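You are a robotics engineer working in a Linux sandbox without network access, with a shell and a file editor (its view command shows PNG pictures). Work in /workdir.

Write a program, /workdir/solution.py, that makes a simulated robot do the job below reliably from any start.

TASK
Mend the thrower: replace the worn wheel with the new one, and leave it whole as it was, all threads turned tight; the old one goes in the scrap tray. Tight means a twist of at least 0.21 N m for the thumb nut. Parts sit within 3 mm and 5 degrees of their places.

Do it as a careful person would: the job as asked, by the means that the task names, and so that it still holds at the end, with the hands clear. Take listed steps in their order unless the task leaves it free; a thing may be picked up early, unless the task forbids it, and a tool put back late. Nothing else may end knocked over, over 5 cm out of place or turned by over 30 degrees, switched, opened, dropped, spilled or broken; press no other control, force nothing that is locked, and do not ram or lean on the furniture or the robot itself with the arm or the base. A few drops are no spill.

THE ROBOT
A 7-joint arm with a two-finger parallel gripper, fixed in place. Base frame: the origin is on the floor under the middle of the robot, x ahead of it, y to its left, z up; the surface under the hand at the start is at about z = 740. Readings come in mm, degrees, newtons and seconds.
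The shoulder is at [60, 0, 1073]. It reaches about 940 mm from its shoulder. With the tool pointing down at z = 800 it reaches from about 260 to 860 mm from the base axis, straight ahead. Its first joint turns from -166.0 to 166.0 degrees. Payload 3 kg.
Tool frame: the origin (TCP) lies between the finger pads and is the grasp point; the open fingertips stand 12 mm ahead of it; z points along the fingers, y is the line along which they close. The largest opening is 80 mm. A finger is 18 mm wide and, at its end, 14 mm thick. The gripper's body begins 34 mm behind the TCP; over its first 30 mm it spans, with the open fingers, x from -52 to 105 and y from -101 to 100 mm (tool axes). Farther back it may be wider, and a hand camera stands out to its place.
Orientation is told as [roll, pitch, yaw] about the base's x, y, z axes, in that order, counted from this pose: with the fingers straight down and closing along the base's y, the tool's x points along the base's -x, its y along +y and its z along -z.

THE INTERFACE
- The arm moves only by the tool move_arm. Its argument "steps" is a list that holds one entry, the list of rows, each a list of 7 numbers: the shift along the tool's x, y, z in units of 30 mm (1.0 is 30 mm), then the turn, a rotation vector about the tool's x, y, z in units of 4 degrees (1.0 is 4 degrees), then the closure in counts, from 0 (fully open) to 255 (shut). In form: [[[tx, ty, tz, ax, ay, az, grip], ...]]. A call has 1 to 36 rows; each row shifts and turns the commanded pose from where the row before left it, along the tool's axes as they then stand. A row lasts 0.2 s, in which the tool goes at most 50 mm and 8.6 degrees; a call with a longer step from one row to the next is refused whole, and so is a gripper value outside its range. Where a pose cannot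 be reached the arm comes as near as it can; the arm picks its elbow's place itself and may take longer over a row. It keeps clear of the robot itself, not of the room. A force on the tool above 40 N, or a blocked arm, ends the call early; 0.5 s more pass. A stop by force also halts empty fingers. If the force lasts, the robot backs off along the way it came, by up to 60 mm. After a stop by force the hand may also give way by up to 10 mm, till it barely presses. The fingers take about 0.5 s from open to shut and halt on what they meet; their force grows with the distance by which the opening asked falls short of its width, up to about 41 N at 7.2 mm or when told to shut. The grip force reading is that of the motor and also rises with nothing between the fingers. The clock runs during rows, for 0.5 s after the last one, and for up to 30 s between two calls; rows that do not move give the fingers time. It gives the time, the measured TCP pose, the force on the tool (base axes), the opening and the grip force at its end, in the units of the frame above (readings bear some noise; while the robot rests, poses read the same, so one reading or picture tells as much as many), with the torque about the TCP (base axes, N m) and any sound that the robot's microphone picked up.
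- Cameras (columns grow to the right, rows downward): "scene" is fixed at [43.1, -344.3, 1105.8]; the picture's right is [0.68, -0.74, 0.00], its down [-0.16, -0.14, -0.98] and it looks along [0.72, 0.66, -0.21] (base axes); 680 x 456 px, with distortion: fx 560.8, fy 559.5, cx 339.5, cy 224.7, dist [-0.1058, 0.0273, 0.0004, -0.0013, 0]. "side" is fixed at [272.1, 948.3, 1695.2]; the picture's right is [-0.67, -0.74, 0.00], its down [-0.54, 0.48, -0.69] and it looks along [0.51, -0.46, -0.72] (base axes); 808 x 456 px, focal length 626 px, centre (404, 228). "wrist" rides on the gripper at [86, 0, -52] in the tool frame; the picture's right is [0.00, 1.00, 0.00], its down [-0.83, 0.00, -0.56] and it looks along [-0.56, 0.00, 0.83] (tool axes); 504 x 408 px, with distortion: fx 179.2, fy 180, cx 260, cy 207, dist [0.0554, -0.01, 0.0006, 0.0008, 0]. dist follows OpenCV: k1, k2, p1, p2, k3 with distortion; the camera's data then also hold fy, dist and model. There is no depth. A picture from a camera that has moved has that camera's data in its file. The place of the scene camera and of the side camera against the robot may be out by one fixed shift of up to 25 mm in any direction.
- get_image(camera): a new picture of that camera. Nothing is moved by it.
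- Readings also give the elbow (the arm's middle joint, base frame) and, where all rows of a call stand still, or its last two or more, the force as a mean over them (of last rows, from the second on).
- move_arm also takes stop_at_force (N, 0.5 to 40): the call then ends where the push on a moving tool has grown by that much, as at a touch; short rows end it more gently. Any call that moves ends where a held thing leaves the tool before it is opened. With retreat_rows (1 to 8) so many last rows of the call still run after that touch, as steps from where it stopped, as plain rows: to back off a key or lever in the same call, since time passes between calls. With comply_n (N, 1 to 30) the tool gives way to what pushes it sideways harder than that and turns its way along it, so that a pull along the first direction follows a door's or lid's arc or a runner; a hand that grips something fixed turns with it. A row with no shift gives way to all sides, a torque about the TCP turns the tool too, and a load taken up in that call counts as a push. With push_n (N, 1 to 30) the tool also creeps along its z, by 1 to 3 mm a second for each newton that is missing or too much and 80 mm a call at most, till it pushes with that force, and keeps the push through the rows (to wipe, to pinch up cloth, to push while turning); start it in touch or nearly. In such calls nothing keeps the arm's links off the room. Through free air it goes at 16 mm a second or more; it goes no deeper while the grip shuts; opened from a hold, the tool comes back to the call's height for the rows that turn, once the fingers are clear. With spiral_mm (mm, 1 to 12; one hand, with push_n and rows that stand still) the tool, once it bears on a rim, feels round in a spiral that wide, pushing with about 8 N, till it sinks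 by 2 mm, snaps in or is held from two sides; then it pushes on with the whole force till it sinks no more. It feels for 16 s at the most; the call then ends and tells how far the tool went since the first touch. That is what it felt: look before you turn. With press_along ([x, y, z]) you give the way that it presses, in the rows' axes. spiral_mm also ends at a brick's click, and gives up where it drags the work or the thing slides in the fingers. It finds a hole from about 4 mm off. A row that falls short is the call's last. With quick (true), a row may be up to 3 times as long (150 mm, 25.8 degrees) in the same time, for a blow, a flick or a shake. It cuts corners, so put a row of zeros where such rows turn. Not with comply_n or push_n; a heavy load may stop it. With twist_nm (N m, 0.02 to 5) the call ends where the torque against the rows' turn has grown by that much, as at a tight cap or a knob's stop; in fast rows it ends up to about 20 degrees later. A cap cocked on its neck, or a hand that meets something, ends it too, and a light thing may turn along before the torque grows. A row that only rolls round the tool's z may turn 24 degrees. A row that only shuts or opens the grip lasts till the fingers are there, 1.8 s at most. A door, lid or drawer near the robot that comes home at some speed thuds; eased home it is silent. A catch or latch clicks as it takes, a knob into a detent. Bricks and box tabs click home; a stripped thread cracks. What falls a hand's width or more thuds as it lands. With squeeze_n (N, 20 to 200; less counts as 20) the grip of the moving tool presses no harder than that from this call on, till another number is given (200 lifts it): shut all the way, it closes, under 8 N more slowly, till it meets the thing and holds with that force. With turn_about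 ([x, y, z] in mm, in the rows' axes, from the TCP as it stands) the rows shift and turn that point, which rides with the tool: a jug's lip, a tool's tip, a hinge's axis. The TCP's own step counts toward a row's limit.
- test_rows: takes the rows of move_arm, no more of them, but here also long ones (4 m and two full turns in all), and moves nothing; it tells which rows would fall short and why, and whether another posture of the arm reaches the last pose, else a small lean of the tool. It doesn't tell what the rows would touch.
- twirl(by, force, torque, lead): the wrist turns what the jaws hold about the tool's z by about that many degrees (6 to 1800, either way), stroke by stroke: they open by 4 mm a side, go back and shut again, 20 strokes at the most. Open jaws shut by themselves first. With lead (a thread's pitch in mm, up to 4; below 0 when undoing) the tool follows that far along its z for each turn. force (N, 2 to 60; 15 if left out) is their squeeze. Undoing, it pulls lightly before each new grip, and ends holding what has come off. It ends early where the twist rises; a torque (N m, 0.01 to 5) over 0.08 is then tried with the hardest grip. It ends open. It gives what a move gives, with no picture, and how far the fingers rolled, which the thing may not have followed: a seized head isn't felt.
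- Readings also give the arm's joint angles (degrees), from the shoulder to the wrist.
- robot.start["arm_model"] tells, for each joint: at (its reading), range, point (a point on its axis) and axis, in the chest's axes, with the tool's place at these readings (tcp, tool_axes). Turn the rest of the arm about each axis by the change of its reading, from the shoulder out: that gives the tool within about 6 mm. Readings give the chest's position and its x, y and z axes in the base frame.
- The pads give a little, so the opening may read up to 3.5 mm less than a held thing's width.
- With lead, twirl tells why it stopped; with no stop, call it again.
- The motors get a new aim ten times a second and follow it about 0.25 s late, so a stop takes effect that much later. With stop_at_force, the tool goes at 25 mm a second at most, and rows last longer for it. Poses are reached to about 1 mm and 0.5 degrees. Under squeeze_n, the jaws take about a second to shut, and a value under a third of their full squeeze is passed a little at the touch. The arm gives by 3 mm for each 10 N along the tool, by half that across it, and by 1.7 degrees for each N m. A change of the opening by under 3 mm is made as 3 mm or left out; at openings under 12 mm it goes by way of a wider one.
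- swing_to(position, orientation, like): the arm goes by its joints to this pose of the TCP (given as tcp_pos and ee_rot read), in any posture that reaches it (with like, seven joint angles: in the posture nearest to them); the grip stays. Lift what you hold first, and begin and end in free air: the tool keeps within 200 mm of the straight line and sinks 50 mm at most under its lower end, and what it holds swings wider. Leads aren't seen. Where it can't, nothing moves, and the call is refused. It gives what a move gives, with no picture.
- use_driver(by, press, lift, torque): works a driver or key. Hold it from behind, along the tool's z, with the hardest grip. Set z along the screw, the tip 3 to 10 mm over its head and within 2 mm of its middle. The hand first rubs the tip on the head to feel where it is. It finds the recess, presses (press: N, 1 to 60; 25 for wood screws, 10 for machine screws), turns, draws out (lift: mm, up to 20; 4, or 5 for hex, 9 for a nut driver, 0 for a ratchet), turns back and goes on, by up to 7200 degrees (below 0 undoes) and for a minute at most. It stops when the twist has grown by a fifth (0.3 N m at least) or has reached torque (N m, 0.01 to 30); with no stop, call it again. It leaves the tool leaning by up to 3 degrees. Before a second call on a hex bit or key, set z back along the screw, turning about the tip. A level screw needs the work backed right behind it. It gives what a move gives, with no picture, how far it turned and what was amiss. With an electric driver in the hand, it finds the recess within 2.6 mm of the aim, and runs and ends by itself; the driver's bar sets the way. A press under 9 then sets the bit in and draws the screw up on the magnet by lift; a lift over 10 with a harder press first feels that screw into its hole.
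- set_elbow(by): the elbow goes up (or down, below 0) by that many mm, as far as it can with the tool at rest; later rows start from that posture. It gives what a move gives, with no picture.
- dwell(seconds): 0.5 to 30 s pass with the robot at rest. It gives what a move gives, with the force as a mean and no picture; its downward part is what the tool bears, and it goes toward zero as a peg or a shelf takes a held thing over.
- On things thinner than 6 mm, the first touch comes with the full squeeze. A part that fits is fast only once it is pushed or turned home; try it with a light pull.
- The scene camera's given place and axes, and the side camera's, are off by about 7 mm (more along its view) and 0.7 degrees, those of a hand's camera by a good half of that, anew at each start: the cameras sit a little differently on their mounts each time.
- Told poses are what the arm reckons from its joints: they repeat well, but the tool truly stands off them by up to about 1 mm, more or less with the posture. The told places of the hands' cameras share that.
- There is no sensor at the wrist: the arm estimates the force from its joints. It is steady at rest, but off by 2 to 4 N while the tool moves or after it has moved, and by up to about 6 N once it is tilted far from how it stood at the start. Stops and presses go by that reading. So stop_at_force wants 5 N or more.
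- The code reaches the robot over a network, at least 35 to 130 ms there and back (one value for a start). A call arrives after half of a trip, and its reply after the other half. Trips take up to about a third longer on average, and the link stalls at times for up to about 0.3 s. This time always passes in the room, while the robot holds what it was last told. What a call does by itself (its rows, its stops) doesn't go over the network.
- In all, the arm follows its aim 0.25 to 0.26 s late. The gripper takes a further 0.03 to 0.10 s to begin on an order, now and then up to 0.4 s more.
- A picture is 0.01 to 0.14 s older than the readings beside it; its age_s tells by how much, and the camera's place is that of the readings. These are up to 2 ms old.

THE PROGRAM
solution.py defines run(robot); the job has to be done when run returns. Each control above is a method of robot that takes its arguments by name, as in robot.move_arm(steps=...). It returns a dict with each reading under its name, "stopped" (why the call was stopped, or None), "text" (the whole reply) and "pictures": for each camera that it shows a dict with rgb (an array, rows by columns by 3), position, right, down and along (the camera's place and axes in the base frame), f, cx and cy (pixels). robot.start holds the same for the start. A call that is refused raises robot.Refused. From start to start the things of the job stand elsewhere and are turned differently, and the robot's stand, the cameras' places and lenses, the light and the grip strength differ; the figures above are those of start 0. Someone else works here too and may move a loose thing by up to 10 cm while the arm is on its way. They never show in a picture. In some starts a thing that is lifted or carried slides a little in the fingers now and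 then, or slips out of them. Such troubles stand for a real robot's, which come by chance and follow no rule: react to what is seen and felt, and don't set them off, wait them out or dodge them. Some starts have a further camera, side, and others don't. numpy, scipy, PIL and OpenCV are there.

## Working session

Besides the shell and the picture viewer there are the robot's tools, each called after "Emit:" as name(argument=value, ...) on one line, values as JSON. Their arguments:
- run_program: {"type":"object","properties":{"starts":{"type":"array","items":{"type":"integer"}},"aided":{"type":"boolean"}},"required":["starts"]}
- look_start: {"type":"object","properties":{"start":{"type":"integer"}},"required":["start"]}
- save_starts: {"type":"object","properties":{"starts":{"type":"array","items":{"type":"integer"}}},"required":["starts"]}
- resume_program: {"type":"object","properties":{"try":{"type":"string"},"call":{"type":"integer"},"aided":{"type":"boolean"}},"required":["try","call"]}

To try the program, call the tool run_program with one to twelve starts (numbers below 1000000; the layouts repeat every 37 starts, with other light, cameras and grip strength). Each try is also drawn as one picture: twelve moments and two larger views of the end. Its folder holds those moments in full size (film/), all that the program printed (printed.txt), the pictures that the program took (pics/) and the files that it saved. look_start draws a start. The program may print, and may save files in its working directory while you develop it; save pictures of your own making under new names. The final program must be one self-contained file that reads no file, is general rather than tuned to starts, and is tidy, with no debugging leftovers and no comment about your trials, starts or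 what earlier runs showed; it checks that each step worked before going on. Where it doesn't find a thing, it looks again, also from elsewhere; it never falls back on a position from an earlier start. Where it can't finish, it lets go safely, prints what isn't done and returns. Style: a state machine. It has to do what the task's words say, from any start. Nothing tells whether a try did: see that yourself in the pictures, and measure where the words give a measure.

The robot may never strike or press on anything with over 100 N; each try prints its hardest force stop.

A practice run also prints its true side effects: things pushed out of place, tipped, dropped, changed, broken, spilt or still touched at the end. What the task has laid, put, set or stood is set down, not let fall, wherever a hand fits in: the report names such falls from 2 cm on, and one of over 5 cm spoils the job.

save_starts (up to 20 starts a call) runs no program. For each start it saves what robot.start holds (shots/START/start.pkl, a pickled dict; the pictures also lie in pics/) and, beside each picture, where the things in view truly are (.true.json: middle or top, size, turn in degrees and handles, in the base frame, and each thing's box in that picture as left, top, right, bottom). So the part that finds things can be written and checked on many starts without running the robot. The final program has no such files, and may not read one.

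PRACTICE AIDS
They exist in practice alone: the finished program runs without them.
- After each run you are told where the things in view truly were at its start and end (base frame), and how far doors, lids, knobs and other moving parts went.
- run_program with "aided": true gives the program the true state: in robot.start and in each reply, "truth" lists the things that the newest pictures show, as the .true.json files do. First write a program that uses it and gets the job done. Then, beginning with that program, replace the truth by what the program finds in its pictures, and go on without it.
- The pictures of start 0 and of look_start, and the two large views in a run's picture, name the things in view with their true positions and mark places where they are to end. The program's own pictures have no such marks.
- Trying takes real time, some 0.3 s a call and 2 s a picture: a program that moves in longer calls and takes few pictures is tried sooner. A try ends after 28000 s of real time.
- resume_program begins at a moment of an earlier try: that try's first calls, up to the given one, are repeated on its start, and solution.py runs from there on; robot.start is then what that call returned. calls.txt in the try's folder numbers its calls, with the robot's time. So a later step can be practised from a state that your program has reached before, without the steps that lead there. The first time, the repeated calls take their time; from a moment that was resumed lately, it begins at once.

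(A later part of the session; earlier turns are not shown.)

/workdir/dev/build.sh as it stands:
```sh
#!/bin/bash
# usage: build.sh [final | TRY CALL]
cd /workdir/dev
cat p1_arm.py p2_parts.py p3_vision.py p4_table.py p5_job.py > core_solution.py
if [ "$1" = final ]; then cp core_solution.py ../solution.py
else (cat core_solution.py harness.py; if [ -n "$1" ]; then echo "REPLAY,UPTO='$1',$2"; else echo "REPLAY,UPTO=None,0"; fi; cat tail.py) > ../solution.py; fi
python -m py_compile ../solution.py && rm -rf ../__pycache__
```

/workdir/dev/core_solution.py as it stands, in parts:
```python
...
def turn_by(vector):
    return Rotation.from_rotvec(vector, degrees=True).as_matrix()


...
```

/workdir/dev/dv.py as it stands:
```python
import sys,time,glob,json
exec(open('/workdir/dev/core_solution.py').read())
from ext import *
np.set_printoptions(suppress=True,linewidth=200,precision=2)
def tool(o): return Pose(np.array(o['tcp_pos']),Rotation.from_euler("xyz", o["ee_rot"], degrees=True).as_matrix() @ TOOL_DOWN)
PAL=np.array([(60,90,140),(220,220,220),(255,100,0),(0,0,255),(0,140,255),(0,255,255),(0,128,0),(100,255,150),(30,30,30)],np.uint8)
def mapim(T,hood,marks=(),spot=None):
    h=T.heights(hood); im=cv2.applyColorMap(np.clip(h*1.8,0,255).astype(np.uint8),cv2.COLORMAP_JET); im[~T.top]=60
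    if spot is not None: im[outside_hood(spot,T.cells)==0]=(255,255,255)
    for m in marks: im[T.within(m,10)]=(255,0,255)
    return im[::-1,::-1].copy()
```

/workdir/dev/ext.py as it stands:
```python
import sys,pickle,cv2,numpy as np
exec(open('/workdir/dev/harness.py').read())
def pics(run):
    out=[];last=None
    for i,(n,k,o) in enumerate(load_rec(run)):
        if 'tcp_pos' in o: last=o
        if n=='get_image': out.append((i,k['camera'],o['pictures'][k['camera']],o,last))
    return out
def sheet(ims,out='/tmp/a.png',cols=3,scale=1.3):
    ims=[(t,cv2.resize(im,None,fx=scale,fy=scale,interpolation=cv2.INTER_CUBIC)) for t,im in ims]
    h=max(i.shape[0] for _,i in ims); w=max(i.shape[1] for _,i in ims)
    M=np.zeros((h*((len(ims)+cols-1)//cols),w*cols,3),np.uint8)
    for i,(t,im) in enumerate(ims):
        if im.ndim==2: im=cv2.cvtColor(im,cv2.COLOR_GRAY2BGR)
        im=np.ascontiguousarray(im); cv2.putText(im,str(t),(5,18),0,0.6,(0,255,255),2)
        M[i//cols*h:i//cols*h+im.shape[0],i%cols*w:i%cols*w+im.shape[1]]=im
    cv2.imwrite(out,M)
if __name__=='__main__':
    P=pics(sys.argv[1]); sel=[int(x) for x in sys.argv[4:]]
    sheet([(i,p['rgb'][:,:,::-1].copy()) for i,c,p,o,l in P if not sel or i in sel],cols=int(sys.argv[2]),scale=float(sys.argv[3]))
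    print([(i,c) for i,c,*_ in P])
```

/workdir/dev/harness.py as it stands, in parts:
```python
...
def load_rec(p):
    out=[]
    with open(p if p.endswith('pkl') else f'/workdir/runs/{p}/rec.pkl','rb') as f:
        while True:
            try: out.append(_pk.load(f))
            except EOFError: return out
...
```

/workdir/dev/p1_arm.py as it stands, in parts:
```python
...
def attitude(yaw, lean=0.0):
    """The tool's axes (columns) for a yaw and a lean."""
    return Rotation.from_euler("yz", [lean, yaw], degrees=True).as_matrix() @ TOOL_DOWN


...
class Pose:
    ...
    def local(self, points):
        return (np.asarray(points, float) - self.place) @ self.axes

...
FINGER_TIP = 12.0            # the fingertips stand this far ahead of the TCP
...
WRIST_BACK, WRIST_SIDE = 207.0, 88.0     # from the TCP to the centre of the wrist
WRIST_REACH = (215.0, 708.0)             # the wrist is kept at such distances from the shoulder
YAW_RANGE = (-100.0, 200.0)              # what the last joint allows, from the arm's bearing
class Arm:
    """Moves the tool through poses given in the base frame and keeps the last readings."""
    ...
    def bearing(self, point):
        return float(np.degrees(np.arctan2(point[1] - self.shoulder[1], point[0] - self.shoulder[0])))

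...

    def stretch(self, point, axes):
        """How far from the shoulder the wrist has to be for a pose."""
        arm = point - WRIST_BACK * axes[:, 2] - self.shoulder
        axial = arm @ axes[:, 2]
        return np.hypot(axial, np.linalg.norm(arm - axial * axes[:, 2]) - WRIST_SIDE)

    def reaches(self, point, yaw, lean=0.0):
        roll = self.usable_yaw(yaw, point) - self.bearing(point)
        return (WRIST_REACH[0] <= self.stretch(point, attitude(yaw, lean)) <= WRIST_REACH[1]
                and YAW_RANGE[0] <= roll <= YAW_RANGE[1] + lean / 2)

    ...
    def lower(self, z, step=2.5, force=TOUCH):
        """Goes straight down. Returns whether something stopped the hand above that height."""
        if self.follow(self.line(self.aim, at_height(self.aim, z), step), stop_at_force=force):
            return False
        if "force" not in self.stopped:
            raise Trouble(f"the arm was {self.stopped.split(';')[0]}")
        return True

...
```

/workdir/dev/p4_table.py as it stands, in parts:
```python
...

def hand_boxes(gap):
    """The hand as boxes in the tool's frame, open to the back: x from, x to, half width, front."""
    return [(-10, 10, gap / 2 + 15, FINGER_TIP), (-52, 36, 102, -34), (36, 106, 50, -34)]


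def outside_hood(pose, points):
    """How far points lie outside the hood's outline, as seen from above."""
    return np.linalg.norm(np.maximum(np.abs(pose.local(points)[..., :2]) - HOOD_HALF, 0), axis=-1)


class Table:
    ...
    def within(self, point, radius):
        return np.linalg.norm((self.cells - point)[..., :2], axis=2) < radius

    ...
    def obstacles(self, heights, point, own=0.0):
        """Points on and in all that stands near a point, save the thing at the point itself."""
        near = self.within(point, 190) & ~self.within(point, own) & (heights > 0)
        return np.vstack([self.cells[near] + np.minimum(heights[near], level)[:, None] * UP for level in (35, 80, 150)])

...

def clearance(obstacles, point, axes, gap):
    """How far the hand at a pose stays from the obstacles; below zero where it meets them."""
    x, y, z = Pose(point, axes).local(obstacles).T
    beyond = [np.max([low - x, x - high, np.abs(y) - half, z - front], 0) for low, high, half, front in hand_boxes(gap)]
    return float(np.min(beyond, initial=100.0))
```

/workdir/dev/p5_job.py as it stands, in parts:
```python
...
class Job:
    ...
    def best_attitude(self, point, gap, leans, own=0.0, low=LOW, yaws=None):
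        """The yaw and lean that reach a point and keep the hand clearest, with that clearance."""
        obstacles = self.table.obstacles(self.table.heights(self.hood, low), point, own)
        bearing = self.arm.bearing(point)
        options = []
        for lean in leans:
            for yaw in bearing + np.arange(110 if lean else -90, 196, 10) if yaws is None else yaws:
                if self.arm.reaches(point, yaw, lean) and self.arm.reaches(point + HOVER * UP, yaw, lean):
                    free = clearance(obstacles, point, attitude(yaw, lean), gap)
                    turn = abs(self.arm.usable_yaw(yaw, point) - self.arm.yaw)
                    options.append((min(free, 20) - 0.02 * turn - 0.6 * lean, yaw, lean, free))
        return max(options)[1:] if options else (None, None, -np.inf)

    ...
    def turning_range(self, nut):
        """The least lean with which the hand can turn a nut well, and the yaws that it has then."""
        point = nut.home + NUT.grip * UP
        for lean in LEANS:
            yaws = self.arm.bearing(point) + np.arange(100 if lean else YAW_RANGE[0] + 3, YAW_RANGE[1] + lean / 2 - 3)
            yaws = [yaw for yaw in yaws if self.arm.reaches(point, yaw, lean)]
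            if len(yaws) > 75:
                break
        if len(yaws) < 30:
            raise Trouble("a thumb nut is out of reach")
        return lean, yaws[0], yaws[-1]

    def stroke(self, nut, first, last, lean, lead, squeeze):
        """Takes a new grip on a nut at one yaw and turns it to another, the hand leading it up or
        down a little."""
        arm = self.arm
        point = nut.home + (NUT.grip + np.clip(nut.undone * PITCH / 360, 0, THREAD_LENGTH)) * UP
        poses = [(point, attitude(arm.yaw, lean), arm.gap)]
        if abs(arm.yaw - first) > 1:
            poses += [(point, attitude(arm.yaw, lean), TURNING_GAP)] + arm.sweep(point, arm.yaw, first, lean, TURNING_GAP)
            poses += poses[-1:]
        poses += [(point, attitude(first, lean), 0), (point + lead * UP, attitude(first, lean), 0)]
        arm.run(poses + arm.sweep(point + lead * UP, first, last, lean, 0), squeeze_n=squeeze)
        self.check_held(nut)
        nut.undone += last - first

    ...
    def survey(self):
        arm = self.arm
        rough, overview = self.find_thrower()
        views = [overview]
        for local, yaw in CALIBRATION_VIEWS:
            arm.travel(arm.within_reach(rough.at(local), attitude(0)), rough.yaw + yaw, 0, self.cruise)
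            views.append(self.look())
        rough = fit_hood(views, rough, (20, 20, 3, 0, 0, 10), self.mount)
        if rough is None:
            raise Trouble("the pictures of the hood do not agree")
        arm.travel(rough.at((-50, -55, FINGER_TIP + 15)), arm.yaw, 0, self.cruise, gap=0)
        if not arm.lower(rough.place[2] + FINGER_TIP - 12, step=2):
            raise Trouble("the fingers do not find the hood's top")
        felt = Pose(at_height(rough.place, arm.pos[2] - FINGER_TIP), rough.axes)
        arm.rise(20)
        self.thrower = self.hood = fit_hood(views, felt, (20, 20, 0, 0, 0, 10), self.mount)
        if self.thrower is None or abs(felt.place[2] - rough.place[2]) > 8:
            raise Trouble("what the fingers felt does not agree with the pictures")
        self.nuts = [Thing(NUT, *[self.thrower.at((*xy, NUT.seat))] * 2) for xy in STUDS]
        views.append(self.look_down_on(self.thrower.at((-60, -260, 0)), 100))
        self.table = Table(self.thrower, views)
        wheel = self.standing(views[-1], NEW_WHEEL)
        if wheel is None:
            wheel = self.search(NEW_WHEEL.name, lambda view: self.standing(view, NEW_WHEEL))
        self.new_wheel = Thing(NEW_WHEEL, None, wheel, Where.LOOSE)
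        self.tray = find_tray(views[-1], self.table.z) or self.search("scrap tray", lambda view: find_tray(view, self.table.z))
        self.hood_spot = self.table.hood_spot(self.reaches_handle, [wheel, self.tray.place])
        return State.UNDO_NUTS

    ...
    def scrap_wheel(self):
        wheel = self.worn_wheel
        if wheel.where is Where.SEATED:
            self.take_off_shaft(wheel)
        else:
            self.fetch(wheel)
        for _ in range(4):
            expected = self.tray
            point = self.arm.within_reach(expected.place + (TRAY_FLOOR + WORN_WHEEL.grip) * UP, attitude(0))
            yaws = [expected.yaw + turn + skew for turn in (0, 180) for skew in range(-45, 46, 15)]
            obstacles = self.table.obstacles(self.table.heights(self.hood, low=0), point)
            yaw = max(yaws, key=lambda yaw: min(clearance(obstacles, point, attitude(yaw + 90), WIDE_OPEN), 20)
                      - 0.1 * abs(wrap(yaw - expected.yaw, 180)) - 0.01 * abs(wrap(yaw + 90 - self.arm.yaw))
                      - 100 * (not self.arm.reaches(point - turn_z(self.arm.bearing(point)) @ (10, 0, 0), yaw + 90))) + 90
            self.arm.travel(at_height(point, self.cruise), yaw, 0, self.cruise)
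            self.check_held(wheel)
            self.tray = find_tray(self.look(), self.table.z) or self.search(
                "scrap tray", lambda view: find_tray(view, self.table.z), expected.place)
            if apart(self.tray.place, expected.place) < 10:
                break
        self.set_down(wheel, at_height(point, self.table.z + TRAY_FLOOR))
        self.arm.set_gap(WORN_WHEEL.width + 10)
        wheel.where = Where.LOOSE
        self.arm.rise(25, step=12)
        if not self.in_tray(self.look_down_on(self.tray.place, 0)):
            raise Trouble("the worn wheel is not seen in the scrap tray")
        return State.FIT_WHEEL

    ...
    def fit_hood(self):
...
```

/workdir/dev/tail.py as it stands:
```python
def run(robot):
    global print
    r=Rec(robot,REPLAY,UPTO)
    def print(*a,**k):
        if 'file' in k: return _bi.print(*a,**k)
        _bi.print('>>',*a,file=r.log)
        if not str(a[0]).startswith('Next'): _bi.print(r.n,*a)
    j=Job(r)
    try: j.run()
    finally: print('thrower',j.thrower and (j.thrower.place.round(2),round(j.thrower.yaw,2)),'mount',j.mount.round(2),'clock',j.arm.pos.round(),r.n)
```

View /workdir/runs/016_start19/film.png

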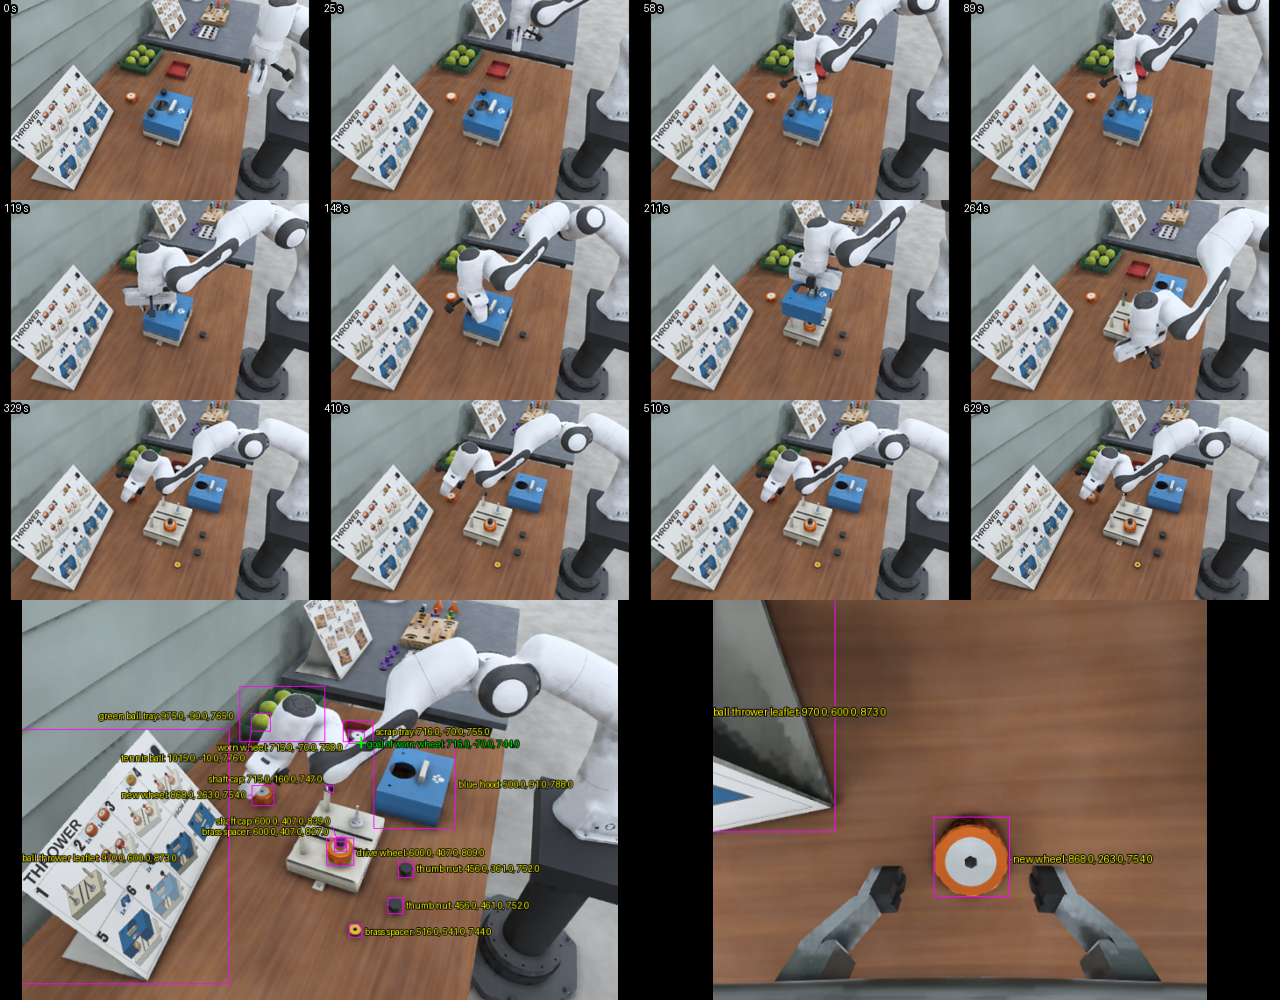

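```bash
cd /workdir/dev; cat > fk.py <<'EOF'
from dv import *
def fk(start,q):
    M=start['arm_model']; P=np.array(M['point'],float)+start['chest position']; A=np.array(M['axis'],float); tcp=np.array(M['tcp'],float)+start['chest position']
    P=np.vstack([P,tcp])
    for j in range(7):
        Rr=turn_by(A[j]*(q[j]-M['at'][j])); P[j+1:]=(P[j+1:]-P[j])@Rr.T+P[j]; A[j+1:]=A[j+1:]@Rr.T
    return P,A
if __name__=='__main__':
    R=load_rec('016_start19'); st=R[0][2]
    print(st['arm_model']['range'])
    for i in (128,130,131,137,143,193):
        o=R[i][2]; P,A=fk(st,o['joint angles'])
        w=P[5]; d=np.array([681,278,863.])-w
        print(i,P[7],o['tcp_pos'],'wrist',P[4],P[5],'ax5',A[4],'ax6',A[5],'stud in link5: along fore',d@A[4],'ax6',d@A[5],'third',d@np.cross(A[4],A[5]))
EOF
python fk.py; grep -v PIC ../runs/016_start0/log.txt | grep -n ">>" ; grep -h "park/look\|bring_over_seat/look\|let_go/look" ../runs/016_start0/log.txt | cut -c1-220
```

```text
[[-164.0, 164.0], [-99.0, 99.0], [-164.0, 164.0], [6.0, 174.0], [-164.0, 164.0], [-33.0, 179.0], [-209.0, 119.0]]
128 [867.72 265.5  827.01] [868.1, 264.8, 827.0] wrist [718.63 212.72 986.98] [718.63 212.72 986.98] ax5 [ 0.77  0.39 -0.51] ax6 [-0.57  0.77 -0.28] stud in link5: along fore 59.53154241202778 ax6 106.6377077769574 third -78.33268423750302
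130 [867.55 263.9  790.49] [867.5, 264.1, 790.1] wrist [718.42 211.03 950.39] [718.42 211.03 950.39] ax5 [ 0.76  0.37 -0.53] ax6 [-0.57  0.77 -0.28] stud in link5: along fore 43.13333748332431 ax6 97.59735792014196 third -46.224517843044296
131 [870.   266.14 782.82] [870.0, 266.2, 782.8] wrist [718.93 212.1  940.5 ] [718.93 212.1  940.5 ] ax5 [ 0.76  0.37 -0.53] ax6 [-0.57  0.77 -0.28] stud in link5: along fore 36.695059869826224 ax6 94.37761967681577 third -39.17153045257575
137 [871.43 266.26 782.97] [871.0, 266.4, 782.2] wrist [719.82 212.88 940.35] [719.82 212.88 940.35] ax5 [ 0.77  0.37 -0.53] ax6 [-0.56  0.78 -0.28] stud in link5: along fore 34.89712434966889 ax6 94.08136398349475 third -40.779639917723884
143 [871.17 265.67 782.03] [871.1, 266.2, 782.0] wrist [719.58 211.73 939.24] [719.58 211.73 939.24] ax5 [ 0.77  0.36 -0.53] ax6 [-0.56  0.78 -0.27] stud in link5: along fore 35.06128901928539 ax6 94.14892545766996 third -39.998625132082694
193 [870.43 264.98 782.07] [869.9, 265.6, 781.6] wrist [718.33 212.32 939.23] [718.33 212.32 939.23] ax5 [ 0.76  0.35 -0.54] ax6 [-0.55  0.79 -0.27] stud in link5: along fore 35.69476503564301 ax6 93.01672841959751 third -39.916872577595846
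1:>> Next: find the thrower, the new wheel and the scrap tray.
10:>> Next: undo the thumb nuts.
75:>> Next: lift the hood off.
90:>> Next: tell which wheel is worn.
92:>> Next: pull the shaft cap off.
105:>> Next: take the spacer off.
118:>> Next: put the worn wheel in the scrap tray.
131:>> Next: fit the new wheel.
143:>> Next: put the spacer back.
154:>> Next: press the shaft cap on.
167:>> Next: put the hood back.
182:>> Next: turn the thumb nuts tight.
217:>> A thumb nut is tight at 0.41 N m.
281:>> A thumb nut is tight at 0.52 N m.
284:>> Next: check the finished work.
287:>> The thrower is mended.
288:>> thrower (array([725.63, 399.37, 855.1 ]), -0.25) mount [ 0.93  3.39  0.72  0.12 -0.23 -0.03] clock [716. 413. 966.] 310
30 undo_nuts/park/look PIC thumb nut [656.0, 209.0, 831.0] y-35 t0; tennis ball [1040.0, 0.0, 776.0] y-90 t0
36 undo_nuts/park/let_go/look PIC thumb nut [656.0, 210.0, 752.0] y-36 t0
75 undo_nuts/park/look PIC thumb nut [556.0, 249.0, 831.0] y-75 t0
81 undo_nuts/park/let_go/look PIC thumb nut [556.0, 250.0, 752.0] y-75 t0
109 pull_cap/park/look PIC shaft cap [795.0, 210.0, 822.0] y-4 t0; tennis ball [1115.0, 40.0, 776.0] y-90 t0; green ball tray [1075.0, -40.0, 765.0] y-90 t0; tennis ball [1035.0, -85.0, 776.0] y-90 t0; tennis ball [1125.
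115 pull_cap/park/let_go/look PIC shaft cap [796.0, 209.0, 747.0] y-4 t0
123 take_spacer/park/look PIC brass spacer [715.0, 211.0, 822.0] y-2 t0
129 take_spacer/park/let_go/look PIC brass spacer [715.0, 211.0, 744.0] y-2 t0
151 fit_wheel/bring_over_seat/look PIC new wheel [699.0, 343.0, 863.0] y167 t0
157 fit_wheel/leave_on_seat/let_go/look PIC new wheel [700.0, 343.0, 809.0] y149 t0
165 fit_spacer/bring_over_seat/look PIC brass spacer [699.0, 344.0, 854.0] y-90 t0
170 fit_spacer/leave_on_seat/let_go/look PIC 
178 fit_cap/bring_over_seat/look PIC shaft cap [699.0, 343.0, 856.0] y-111 t1
185 fit_cap/leave_on_seat/let_go/look PIC shaft cap [700.0, 343.0, 839.0] y-109 t0
211 fit_nuts/screw_on/bring_over_seat/look PIC thumb nut [781.0, 327.0, 884.0] y95 t0
249 fit_nuts/screw_on/bring_over_seat/look PIC thumb nut [782.0, 472.0, 883.0] y13 t0; ball thrower leaflet [1014.0, 770.0, 873.0] y-92 t0
```

```bash
cd /workdir/dev; python - <<'EOF'
s=open('p1_arm.py').read()
a=s.index("    def stretch(self, point, axes):")
b=s.index("    def reaches(self")
s=s[:a]+'''    def wrist(self, point, axes):
        """The centre of the wrist for a pose, and the way in which its side plate stands out."""
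        flange = point - WRIST_BACK * axes[:, 2]
        side = np.cross(flange - self.shoulder, axes[:, 2])
        side /= np.linalg.norm(side)
        return flange - WRIST_SIDE * np.cross(axes[:, 2], side), side

    def stretch(self, point, axes):
        return np.linalg.norm(self.wrist(point, axes)[0] - self.shoulder)

    def clearance(self, obstacles, point, axes, gap):
        """How far hand and wrist stay from obstacles at a pose; below zero where they meet them."""
        x, y, z = Pose(point, axes).local(obstacles).T
        boxes = [(-10, 10, gap / 2 + 15, FINGER_TIP)] + HAND_BOXES
        beyond = [np.max([low - x, x - high, np.abs(y) - half, z - front], 0) for low, high, half, front in boxes]
        centre, side = self.wrist(point, axes)
        on_axis = centre + np.clip((obstacles - centre) @ side, 0, WRIST_PLATE)[:, None] * side
        return float(np.min(beyond + [np.linalg.norm(obstacles - on_axis, axis=1) - WRIST_RADIUS], initial=100.0))

'''+s[b:]
s=s.replace('''WRIST_REACH =''','''WRIST_RADIUS, WRIST_PLATE = 62.0, 100.0  # the wrist's bulk, and how far it goes on to one side
HAND_BOXES = [(-52, 36, 102, -34), (36, 106, 50, -34)]   # body and camera: x from, x to, half width, front
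WRIST_REACH =''')
open('p1_arm.py','w').write(s)
s=open('p4_table.py').read()
a=s.index("def hand_boxes"); b=s.index("def outside_hood")
s=s[:a]+s[b:]
s=s[:s.index("def clearance")].rstrip()+"\n\n"
s=s.replace("near = self.within(point, 190)","near = self.within(point, 270)")
open('p4_table.py','w').write(s)
s=open('p5_job.py').read()
s=s.replace(" clearance(obstacles"," self.arm.clearance(obstacles").replace("min(clearance(","min(self.arm.clearance(")
s=s.replace("np.arange(110 if lean else -90, 196, 10)","np.arange(110 if lean else -90, 211, 10)")
s=s.replace("rough = fit_hood(views, rough, (20, 20, 3, 0, 0, 10), self.mount)","rough = fit_hood(views, rough, (20, 20, 10, 0, 0, 10), self.mount)")
s=s.replace("FINGER_TIP + 15)), arm.yaw","FINGER_TIP + 30)), arm.yaw").replace("arm.lower(rough.place[2] + FINGER_TIP - 12, step=2)","arm.lower(rough.place[2] + FINGER_TIP - 20)").replace("abs(felt.place[2] - rough.place[2]) > 8","abs(felt.place[2] - rough.place[2]) > 20")
s=s.replace("""        arm = self.arm
        rough, overview""","""        arm = self.arm
        self.mount, self.thrower, self.table = np.zeros(6), None, None
        rough, overview""")
open('p5_job.py','w').write(s)
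EOF
./build.sh; cat > t6.py <<'EOF'
from dv import *
R=load_rec('016_start19'); A=Arm(type('R',(),{'start':R[0][2]}))
obs=np.array([[681,278,863.],[681,422,863],[600,293,842]])
for lean in (20,25,30):
  for dy in range(140,215,10):
    p=np.array([868,263,762.]); yaw=A.bearing(p)+dy
    print(lean,dy,A.reaches(p,yaw,lean),round(A.stretch(p,attitude(yaw,lean))),round(A.clearance(obs,p,attitude(yaw,lean),74)))
print(A.clearance(obs,np.array([870,266,783.]),attitude(177.6,25.6),74))
EOF
python t6.py
```

```text
20 140 False 725 5
20 150 False 719 1
20 160 False 715 -1
20 170 False 712 0
20 180 False 712 4
20 190 False 712 11
20 200 False 715 21
20 210 False 719 31
25 140 False 717 -11
25 150 False 710 -17
25 160 True 705 -19
25 170 True 702 -18
25 180 True 701 -12
25 190 True 702 -3
25 200 True 705 9
25 210 False 710 23
30 140 False 709 -26
30 150 True 702 -33
30 160 True 697 -35
30 170 True 694 -33
30 180 True 693 -27
30 190 True 694 -16
30 200 True 697 -2
30 210 True 702 16
-0.182827775919435
```

```bash
cd /workdir/dev; sed -i 's/^LEANS = .*/LEANS = (0, 15, 18, 21, 24, 27, 30)/; s/if len(yaws) > 75:/if len(yaws) > 90:/' p5_job.py; ./build.sh
```

```text
(no output)
```

Emit:
run_program(starts=[1,27,19,6,28,36,29,34,25,30,10,4], aided=true)

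```text
start 1: the program ran to its end; ended at 463 s after 185 calls; force stops 0; side effects: none; picture: runs/017_start1/film.png
truly, at the start (base frame, mm): new wheel middle [497.0, 658.0, 754.0], turned -135.0 degrees; blue hood middle [265.0, 689.0, 831.0], turned -45.0 degrees; thumb nut middle [254.0, 780.0, 867.0], turned -45.0 degrees; thumb nut middle [356.0, 678.0, 867.0], turned -45.0 degrees; worn wheel middle [288.0, 632.0, 809.0], turned -45.0 degrees; thrower scrap top [626.0, 456.0, 744.0], turned -45.0 degrees
truly, at the end (base frame, mm): drive wheel middle [207.0, 712.0, 809.0], turned -45.0 degrees; brass spacer middle [207.0, 712.0, 827.0], turned -45.0 degrees; new wheel middle [497.0, 658.0, 754.0], turned -135.0 degrees; brass spacer middle [95.0, 620.0, 744.0], turned -43.0 degrees; blue hood middle [365.0, 414.0, 788.0], turned -44.0 degrees; shaft cap middle [207.0, 712.0, 839.0], turned -45.0 degrees; shaft cap middle [155.0, 560.0, 747.0], turned -49.0 degrees; thumb nut middle [35.0, 719.0, 752.0], turned -70.0 degrees; thumb nut middle [436.0, 578.0, 752.0], turned 10.0 degrees; worn wheel middle [389.0, 577.0, 754.0], turned -63.0 degrees; thrower scrap top [626.0, 456.0, 744.0], turned -45.0 degrees; ball thrower leaflet middle [280.0, 1125.0, 873.0], turned -36.0 degrees
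  STOP 131 scrap_wheel/travel stopped in row 7: the held thing left the tool; the commanded pose is now the measured one
131 That did not work: the arm was stopped in row 7: the held thing left the tool.
149 That did not work: the worn wheel is nowhere to be seen.
167 That did not work: the worn wheel is nowhere to be seen.
185 That did not work: the worn wheel is nowhere to be seen.
185 Not done: put the worn wheel in the scrap tray; fit the new wheel; put the spacer back; press the shaft cap on; put the hood back; turn the thumb nuts tight; check the finished work.
185 thrower (array([264.15, 689.32, 854.9 ]), 44.88) mount [ 3.14 -0.84 12.85 -0.44  0.24 -0.2 ] clock [ 73. 789. 984.] 185

start 27: the program ran to its end; ended at 824 s after 299 calls; force stops 0; side effects: none; picture: runs/017_start27/film.png
truly, at the start (base frame, mm): drive wheel middle [700.0, 407.0, 809.0], turned -90.0 degrees; brass spacer middle [700.0, 407.0, 827.0], turned -90.0 degrees; new wheel middle [608.0, 226.0, 754.0], turned -91.0 degrees; blue hood middle [725.0, 350.0, 831.0], turned -90.0 degrees; thumb nut middle [781.0, 422.0, 867.0], turned -90.0 degrees; thumb nut middle [781.0, 278.0, 867.0], turned -90.0 degrees; worn wheel middle [700.0, 293.0, 809.0], turned -90.0 degrees; thrower scrap top [690.0, 79.0, 744.0], turned -49.0 degrees
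truly, at the end (base frame, mm): drive wheel middle [700.0, 407.0, 809.0], turned -90.0 degrees; brass spacer middle [700.0, 407.0, 827.0], turned -90.0 degrees; new wheel middle [700.0, 293.0, 809.0], turned -152.0 degrees; blue hood middle [726.0, 351.0, 831.0], turned -90.0 degrees; thumb nut middle [781.0, 422.0, 867.0], turned -87.0 degrees; thumb nut middle [781.0, 278.0, 867.0], turned 81.0 degrees; worn wheel middle [690.0, 79.0, 758.0], turned -49.0 degrees; thrower scrap top [690.0, 79.0, 744.0], turned -49.0 degrees; scrap tray middle [690.0, 79.0, 755.0], turned -49.0 degrees
234 A thumb nut is tight at 0.51 N m.
293 A thumb nut is tight at 0.49 N m.
299 The thrower is mended.
299 thrower (array([725.72, 349.3 , 855.8 ]), 0.16) mount [ 1.84  2.75 -1.62 -0.09  0.28 -0.27] clock [717. 361. 966.] 299

start 19: the program ran to its end; ended at 640 s after 284 calls; force stops 0; side effects: none; picture: runs/017_start19/film.png
truly, at the start (base frame, mm): drive wheel middle [600.0, 407.0, 809.0], turned -90.0 degrees; new wheel middle [868.0, 263.0, 754.0], turned 93.0 degrees; blue hood middle [625.0, 350.0, 831.0], turned -90.0 degrees; thumb nut middle [681.0, 422.0, 867.0], turned -90.0 degrees; thumb nut middle [681.0, 278.0, 867.0], turned -90.0 degrees; worn wheel middle [600.0, 293.0, 809.0], turned -90.0 degrees; thrower scrap top [715.0, -70.0, 744.0], turned -90.0 degrees
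truly, at the end (base frame, mm): new wheel middle [600.0, 293.0, 809.0], turned -151.0 degrees; blue hood middle [625.0, 350.0, 831.0], turned -90.0 degrees; thumb nut middle [681.0, 422.0, 867.0], turned 77.0 degrees; thumb nut middle [681.0, 278.0, 867.0], turned 66.0 degrees; thrower scrap top [716.0, -70.0, 744.0], turned -90.0 degrees; ball thrower leaflet middle [970.0, 600.0, 873.0], turned -80.0 degrees
238 A thumb nut is tight at 0.62 N m.
278 A thumb nut is tight at 0.53 N m.
284 The thrower is mended.
284 thrower (array([624.55, 350.55, 855.1 ]), 0.23) mount [ 0.3  -4.53 -3.08 -0.22  0.05  0.05] clock [616. 365. 966.] 284

start 6: the program ran to its end; ended at 862 s after 323 calls; force stops 0; side effects: none; picture: runs/017_start6/film.png
truly, at the start (base frame, mm): drive wheel middle [700.0, 457.0, 809.0], turned -90.0 degrees; new wheel middle [783.0, 194.0, 754.0], turned 90.0 degrees; blue hood middle [725.0, 400.0, 831.0], turned -90.0 degrees; thumb nut middle [781.0, 472.0, 867.0], turned -90.0 degrees; thumb nut middle [781.0, 328.0, 867.0], turned -90.0 degrees; thrower scrap top [657.0, 150.0, 744.0], turned -80.0 degrees; scrap tray middle [657.0, 150.0, 755.0], turned -80.0 degrees
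truly, at the end (base frame, mm): new wheel middle [700.0, 343.0, 809.0], turned -31.0 degrees; blue hood middle [725.0, 401.0, 831.0], turned -90.0 degrees; thumb nut middle [781.0, 472.0, 867.0], turned -25.0 degrees; thumb nut middle [781.0, 328.0, 867.0], turned 80.0 degrees; worn wheel middle [656.0, 150.0, 758.0], turned -80.0 degrees; thrower scrap top [658.0, 150.0, 744.0], turned -80.0 degrees; scrap tray middle [658.0, 150.0, 755.0], turned -80.0 degrees
252 A thumb nut is tight at 0.38 N m.
317 A thumb nut is tight at 0.30 N m.
323 The thrower is mended.
323 thrower (array([724.64, 400.14, 855.4 ]), 0.11) mount [ 1.75 -4.08  6.06 -0.17  0.21 -0.03] clock [716. 413. 965.] 323

start 28: the program ran to its end; ended at 799 s after 302 calls; force stops 0; side effects: none; picture: runs/017_start28/film.png
truly, at the start (base frame, mm): drive wheel middle [650.0, 507.0, 809.0], turned -90.0 degrees; new wheel middle [506.0, 210.0, 754.0], turned 38.0 degrees; brass spacer middle [650.0, 393.0, 827.0], turned -90.0 degrees; blue hood middle [675.0, 450.0, 831.0], turned -90.0 degrees; thumb nut middle [731.0, 522.0, 867.0], turned -90.0 degrees; thumb nut middle [731.0, 378.0, 867.0], turned -90.0 degrees; worn wheel middle [650.0, 393.0, 809.0], turned -90.0 degrees; thrower scrap top [651.0, 143.0, 744.0], turned -88.0 degrees
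truly, at the end (base frame, mm): new wheel middle [650.0, 392.0, 809.0], turned 30.0 degrees; brass spacer middle [650.0, 393.0, 827.0], turned -79.0 degrees; blue hood middle [676.0, 450.0, 831.0], turned -90.0 degrees; thumb nut middle [731.0, 522.0, 867.0], turned -7.0 degrees; thumb nut middle [731.0, 378.0, 867.0], turned 97.0 degrees; worn wheel middle [650.0, 143.0, 758.0], turned -89.0 degrees; thrower scrap top [652.0, 143.0, 744.0], turned -88.0 degrees; scrap tray middle [652.0, 143.0, 755.0], turned -88.0 degrees; ball thrower leaflet middle [937.0, 800.0, 873.0], turned -78.0 degrees
235 A thumb nut is tight at 0.58 N m.
296 A thumb nut is tight at 0.35 N m.
302 The thrower is mended.
302 thrower (array([675.92, 448.15, 855.3 ]), -0.41) mount [-1.88  7.44 -6.89 -0.32  0.06  0.38] clock [665. 464. 966.] 302

start 36: the program ran to its end; ended at 1065 s after 442 calls; force stops 15, the hardest at 178 N; side effects: thrower nut0 is still touched; picture: runs/017_start36/film.png
truly, at the start (base frame, mm): drive wheel middle [700.0, 457.0, 809.0], turned -90.0 degrees; brass spacer middle [700.0, 457.0, 827.0], turned -90.0 degrees; new wheel middle [842.0, 230.0, 754.0], turned -136.0 degrees; blue hood middle [725.0, 400.0, 831.0], turned -90.0 degrees; thumb nut middle [781.0, 472.0, 867.0], turned -90.0 degrees; thumb nut middle [781.0, 328.0, 867.0], turned -90.0 degrees; worn wheel middle [700.0, 343.0, 809.0], turned -90.0 degrees; thrower scrap top [815.0, -20.0, 744.0], turned -90.0 degrees
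truly, at the end (base frame, mm): drive wheel middle [700.0, 457.0, 809.0], turned -90.0 degrees; brass spacer middle [700.0, 457.0, 827.0], turned -90.0 degrees; new wheel middle [700.0, 343.0, 809.0], turned 30.0 degrees; blue hood middle [726.0, 399.0, 831.0], turned -90.0 degrees; thumb nut middle [779.0, 473.0, 877.0], turned 33.0 degrees; thumb nut middle [781.0, 328.0, 867.0], turned 60.0 degrees; worn wheel middle [814.0, -21.0, 758.0], turned -90.0 degrees; thrower scrap top [815.0, -20.0, 744.0], turned -90.0 degrees; ball thrower leaflet middle [1099.0, 689.0, 873.0], turned -92.0 degrees
fter the stop); the commanded pose is now
252 Another look is needed: the arm was stopped in row 2: the force on the tool passed its limit at 81 N (the readings are from after the stop).
  STOP 257 fit_spacer/fetch/take/shift stopped in row 2: the force on the tool passed its limit at 52 N (the readings are from after the stop); the commanded pose is now
257 Another look is needed: the arm was stopped in row 2: the force on the tool passed its limit at 52 N (the readings are from after the stop).
  STOP 262 fit_spacer/fetch/take/shift stopped in row 3: the force on the tool passed its limit at 90 N (the readings are from after the stop); the commanded pose is now
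262 Another look is needed: the arm was stopped in row 3: the force on the tool passed its limit at 90 N (the readings are from after the stop).
  STOP 267 fit_spacer/fetch/take/shift stopped in row 2: the force on the tool passed its limit at 58 N (the readings are from after the stop); the commanded pose is now
267 Another look is needed: the arm was stopped in row 2: the force on the tool passed its limit at 58 N (the readings are from after the stop).
274 Another look is needed: something is in the way of the fingers at the spacer.
  STOP 279 fit_spacer/fetch/take/shift stopped in row 3: the force on the tool passed its limit at 178 N (the readings are from after the stop); the commanded pose is no
279 Another look is needed: the arm was stopped in row 3: the force on the tool passed its limit at 178 N (the readings are from after the stop).
  STOP 292 fit_spacer/slip_on/feel_for_hole stopped in row 3: the force on the tool passed its limit at 40 N (the readings are from after the stop); the commanded pose is now
  STOP 343 fit_nuts/screw_on/slip_on/feel_for_hole stopped in row 3: the force on the tool passed its limit at 47 N (the readings are from after the stop); the commanded pose is now
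370 A thumb nut is tight at 0.44 N m.
  STOP 380 fit_nuts/screw_on/bring_over_seat/travel stopped in row 5: the held thing left the tool; the commanded pose is now the measured one
380 That did not work: the arm was stopped in row 5: the held thing left the tool.
398 That did not work: the thumb nut does not go on.
420 That did not work: the thumb nut does not go on.
442 That did not work: the thumb nut does not go on.
442 Not done: turn the thumb nuts tight; check the finished work.
442 thrower (array([725.02, 400.09, 855.4 ]), -0.22) mount [ 3.12  3.14 -2.33  0.22 -0.33  0.13] clock [780. 476. 882.] 442

start 29: the program ran to its end; ended at 611 s after 270 calls; force stops 0; side effects: none; picture: runs/017_start29/film.png
truly, at the start (base frame, mm): drive wheel middle [419.0, 571.0, 809.0], turned -45.0 degrees; new wheel middle [692.0, 271.0, 754.0], turned -137.0 degrees; blue hood middle [477.0, 548.0, 831.0], turned -45.0 degrees; thumb nut middle [466.0, 639.0, 867.0], turned -45.0 degrees; thumb nut middle [568.0, 537.0, 867.0], turned -45.0 degrees; worn wheel middle [500.0, 490.0, 809.0], turned -45.0 degrees; thrower scrap top [682.0, 466.0, 744.0], turned 122.0 degrees
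truly, at the end (base frame, mm): new wheel middle [500.0, 490.0, 809.0], turned -105.0 degrees; blue hood middle [478.0, 548.0, 831.0], turned -45.0 degrees; thumb nut middle [466.0, 639.0, 867.0], turned 125.0 degrees; thumb nut middle [568.0, 537.0, 867.0], turned 115.0 degrees; worn wheel middle [682.0, 466.0, 758.0], turned -58.0 degrees; thrower scrap top [683.0, 466.0, 744.0], turned 122.0 degrees; scrap tray middle [683.0, 466.0, 755.0], turned 122.0 degrees
219 A thumb nut is tight at 0.44 N m.
258 A thumb nut is tight at 0.48 N m.
264 That did not work: the thrower does not look whole.
270 The thrower is mended.
270 thrower (array([477.99, 548.24, 855.8 ]), 44.68) mount [-1.8  -1.01 -2.6   0.03 -0.11  0.24] clock [472. 547. 966.] 270

start 34: the program ran to its end; ended at 608 s after 264 calls; force stops 0; side effects: none; picture: runs/017_start34/film.png
truly, at the start (base frame, mm): new wheel middle [329.0, 364.0, 754.0], turned 52.0 degrees; brass spacer middle [217.0, 631.0, 827.0], turned -45.0 degrees; blue hood middle [194.0, 689.0, 831.0], turned -45.0 degrees; thumb nut middle [183.0, 780.0, 867.0], turned -45.0 degrees; thumb nut middle [285.0, 678.0, 867.0], turned -45.0 degrees; worn wheel middle [217.0, 631.0, 809.0], turned -45.0 degrees; thrower scrap top [555.0, 456.0, 744.0], turned -45.0 degrees
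truly, at the end (base frame, mm): new wheel middle [217.0, 632.0, 809.0], turned 76.0 degrees; brass spacer middle [217.0, 632.0, 827.0], turned -64.0 degrees; blue hood middle [195.0, 690.0, 831.0], turned -45.0 degrees; thumb nut middle [183.0, 780.0, 867.0], turned 117.0 degrees; thumb nut middle [285.0, 678.0, 867.0], turned 107.0 degrees; worn wheel middle [555.0, 456.0, 758.0], turned -45.0 degrees; thrower scrap top [555.0, 456.0, 744.0], turned -45.0 degrees; ball thrower leaflet middle [208.0, 1033.0, 873.0], turned -44.0 degrees
219 A thumb nut is tight at 0.46 N m.
258 A thumb nut is tight at 0.53 N m.
264 The thrower is mended.
264 thrower (array([194.73, 689.34, 855.3 ]), 45.18) mount [ 3.77  2.41 -2.31 -0.63 -0.09 -0.48] clock [178. 693. 965.] 264

start 25: the program ran to its end; ended at 844 s after 315 calls; force stops 0; side effects: none; picture: runs/017_start25/film.png
truly, at the start (base frame, mm): drive wheel middle [650.0, 457.0, 809.0], turned -90.0 degrees; new wheel middle [448.0, 216.0, 754.0], turned -5.0 degrees; brass spacer middle [650.0, 343.0, 827.0], turned -90.0 degrees; blue hood middle [675.0, 400.0, 831.0], turned -90.0 degrees; thumb nut middle [731.0, 472.0, 867.0], turned -90.0 degrees; thumb nut middle [731.0, 328.0, 867.0], turned -90.0 degrees; worn wheel middle [650.0, 343.0, 809.0], turned -90.0 degrees; thrower scrap top [750.0, 142.0, 744.0], turned 146.0 degrees
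truly, at the end (base frame, mm): new wheel middle [650.0, 343.0, 809.0], turned -28.0 degrees; brass spacer middle [650.0, 342.0, 827.0], turned -72.0 degrees; blue hood middle [676.0, 399.0, 831.0], turned -90.0 degrees; thumb nut middle [731.0, 472.0, 867.0], turned -90.0 degrees; thumb nut middle [731.0, 328.0, 867.0], turned 56.0 degrees; worn wheel middle [752.0, 140.0, 758.0], turned -34.0 degrees; thrower scrap top [751.0, 142.0, 744.0], turned 146.0 degrees; scrap tray middle [751.0, 142.0, 755.0], turned 146.0 degrees
193 That did not work: the hand does not hold the hood.
252 A thumb nut is tight at 0.54 N m.
309 A thumb nut is tight at 0.38 N m.
315 The thrower is mended.
315 thrower (array([676.16, 397.9 , 854.8 ]), -1.08) mount [ 3.17  0.33  3.05 -0.45 -0.44  0.79] clock [667. 412. 964.] 315

start 30: the program ran to its end; ended at 838 s after 301 calls; force stops 0; side effects: none; picture: runs/017_start30/film.png
truly, at the start (base frame, mm): new wheel middle [399.0, 314.0, 754.0], turned 108.0 degrees; brass spacer middle [600.0, 393.0, 827.0], turned -90.0 degrees; blue hood middle [625.0, 450.0, 831.0], turned -90.0 degrees; thumb nut middle [681.0, 522.0, 867.0], turned -90.0 degrees; thumb nut middle [681.0, 378.0, 867.0], turned -90.0 degrees; worn wheel middle [600.0, 393.0, 809.0], turned -90.0 degrees; thrower scrap top [537.0, 179.0, 744.0], turned 22.0 degrees
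truly, at the end (base frame, mm): new wheel middle [600.0, 393.0, 809.0], turned 88.0 degrees; brass spacer middle [601.0, 393.0, 827.0], turned -90.0 degrees; blue hood middle [626.0, 450.0, 831.0], turned -90.0 degrees; thumb nut middle [681.0, 522.0, 867.0], turned -95.0 degrees; thumb nut middle [681.0, 378.0, 867.0], turned 65.0 degrees; worn wheel middle [536.0, 179.0, 758.0], turned 22.0 degrees; thrower scrap top [537.0, 179.0, 744.0], turned 22.0 degrees; scrap tray middle [537.0, 179.0, 755.0], turned 22.0 degrees
238 A thumb nut is tight at 0.49 N m.
295 A thumb nut is tight at 0.41 N m.
301 The thrower is mended.
301 thrower (array([624.57, 449.73, 855.1 ]), 0.12) mount [ 2.25  3.23  1.42  0.17 -0.02 -0.29] clock [613. 465. 964.] 301

start 10: the program ran to its end; ended at 744 s after 418 calls; force stops 0; side effects: none; picture: runs/017_start10/film.png
truly, at the start (base frame, mm): new wheel middle [486.0, 250.0, 754.0], turned -125.0 degrees; blue hood middle [625.0, 500.0, 831.0], turned -90.0 degrees; thumb nut middle [681.0, 572.0, 867.0], turned -90.0 degrees; thumb nut middle [681.0, 428.0, 867.0], turned -90.0 degrees; worn wheel middle [600.0, 443.0, 809.0], turned -90.0 degrees; thrower scrap top [731.0, 309.0, 744.0], turned 115.0 degrees
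truly, at the end (base frame, mm): drive wheel middle [600.0, 557.0, 809.0], turned -90.0 degrees; brass spacer middle [600.0, 557.0, 827.0], turned -90.0 degrees; new wheel middle [486.0, 250.0, 754.0], turned -125.0 degrees; brass spacer middle [615.0, 230.0, 744.0], turned -87.0 degrees; blue hood middle [410.0, 555.0, 788.0], turned -90.0 degrees; shaft cap middle [600.0, 557.0, 839.0], turned -90.0 degrees; shaft cap middle [516.0, 330.0, 747.0], turned -24.0 degrees; thumb nut middle [454.0, 370.0, 752.0], turned -147.0 degrees; thumb nut middle [576.0, 310.0, 752.0], turned -44.0 degrees; worn wheel middle [600.0, 443.0, 809.0], turned -90.0 degrees; thrower scrap top [731.0, 309.0, 744.0], turned 115.0 degrees; scrap tray middle [731.0, 309.0, 755.0], turned 115.0 degrees
  STOP 130 scrap_wheel/take_off_shaft/rise/shift stopped in row 6: the held thing left the tool; the commanded pose is now the measured one
130 That did not work: the arm was stopped in row 6: the held thing left the tool.
228 That did not work: the worn wheel could not be picked up.
330 That did not work: the worn wheel could not be picked up.
418 That did not work: the worn wheel is nowhere to be seen.
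418 Not done: put the worn wheel in the scrap tray; fit the new wheel; put the spacer back; press the shaft cap on; put the hood back; turn the thumb nuts tight; check the finished work.
418 thrower (array([625.06, 500.18, 855.1 ]), 0.05) mount [ 2.77 -3.24 -5.65  0.22  0.23 -0.34] clock [530.  63. 986.] 418

start 4: the program ran to its end; ended at 324 s after 92 calls; force stops 0; side effects: none; picture: runs/017_start4/film.png
truly, at the start (base frame, mm): drive wheel middle [600.0, 557.0, 809.0], turned -90.0 degrees; new wheel middle [666.0, 283.0, 754.0], turned 83.0 degrees; blue hood middle [625.0, 500.0, 831.0], turned -90.0 degrees; thumb nut middle [681.0, 572.0, 867.0], turned -90.0 degrees; thumb nut middle [681.0, 428.0, 867.0], turned -90.0 degrees; worn wheel middle [600.0, 443.0, 809.0], turned -90.0 degrees; thrower scrap top [715.0, 80.0, 744.0], turned -90.0 degrees
truly, at the end (base frame, mm): drive wheel middle [600.0, 557.0, 809.0], turned -90.0 degrees; brass spacer middle [600.0, 557.0, 827.0], turned -90.0 degrees; new wheel middle [666.0, 283.0, 754.0], turned 83.0 degrees; brass spacer middle [600.0, 443.0, 827.0], turned -90.0 degrees; blue hood middle [422.0, 574.0, 788.0], turned -89.0 degrees; shaft cap middle [600.0, 557.0, 839.0], turned -90.0 degrees; shaft cap middle [600.0, 443.0, 839.0], turned -90.0 degrees; thumb nut middle [455.0, 368.0, 752.0], turned -97.0 degrees; thumb nut middle [555.0, 310.0, 752.0], turned -42.0 degrees; worn wheel middle [600.0, 443.0, 809.0], turned -90.0 degrees; thrower scrap top [715.0, 80.0, 744.0], turned -90.0 degrees
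87 That did not work: the hood hangs askew in the hand.
89 That did not work: the hood hangs askew in the hand.
91 That did not work: the hood hangs askew in the hand.
  STOP 92 recover/park_hood/travel stopped in row 11: the held thing left the tool; the commanded pose is now the measured one
92 That did not work: the arm was stopped in row 11: the held thing left the tool.
92 Not done: lift the hood off; tell which wheel is worn; pull the shaft cap off; take the spacer off; put the worn wheel in the scrap tray; fit the new wheel; put the spacer back; press the shaft cap on; put the hood back; turn the thumb nuts tight; check the finished work.
92 thrower (array([625.46, 499.83, 855.1 ]), 0.03) mount [ 0.75  1.05 -2.24 -0.08  0.29 -0.28] clock [396. 555. 870.] 92
```

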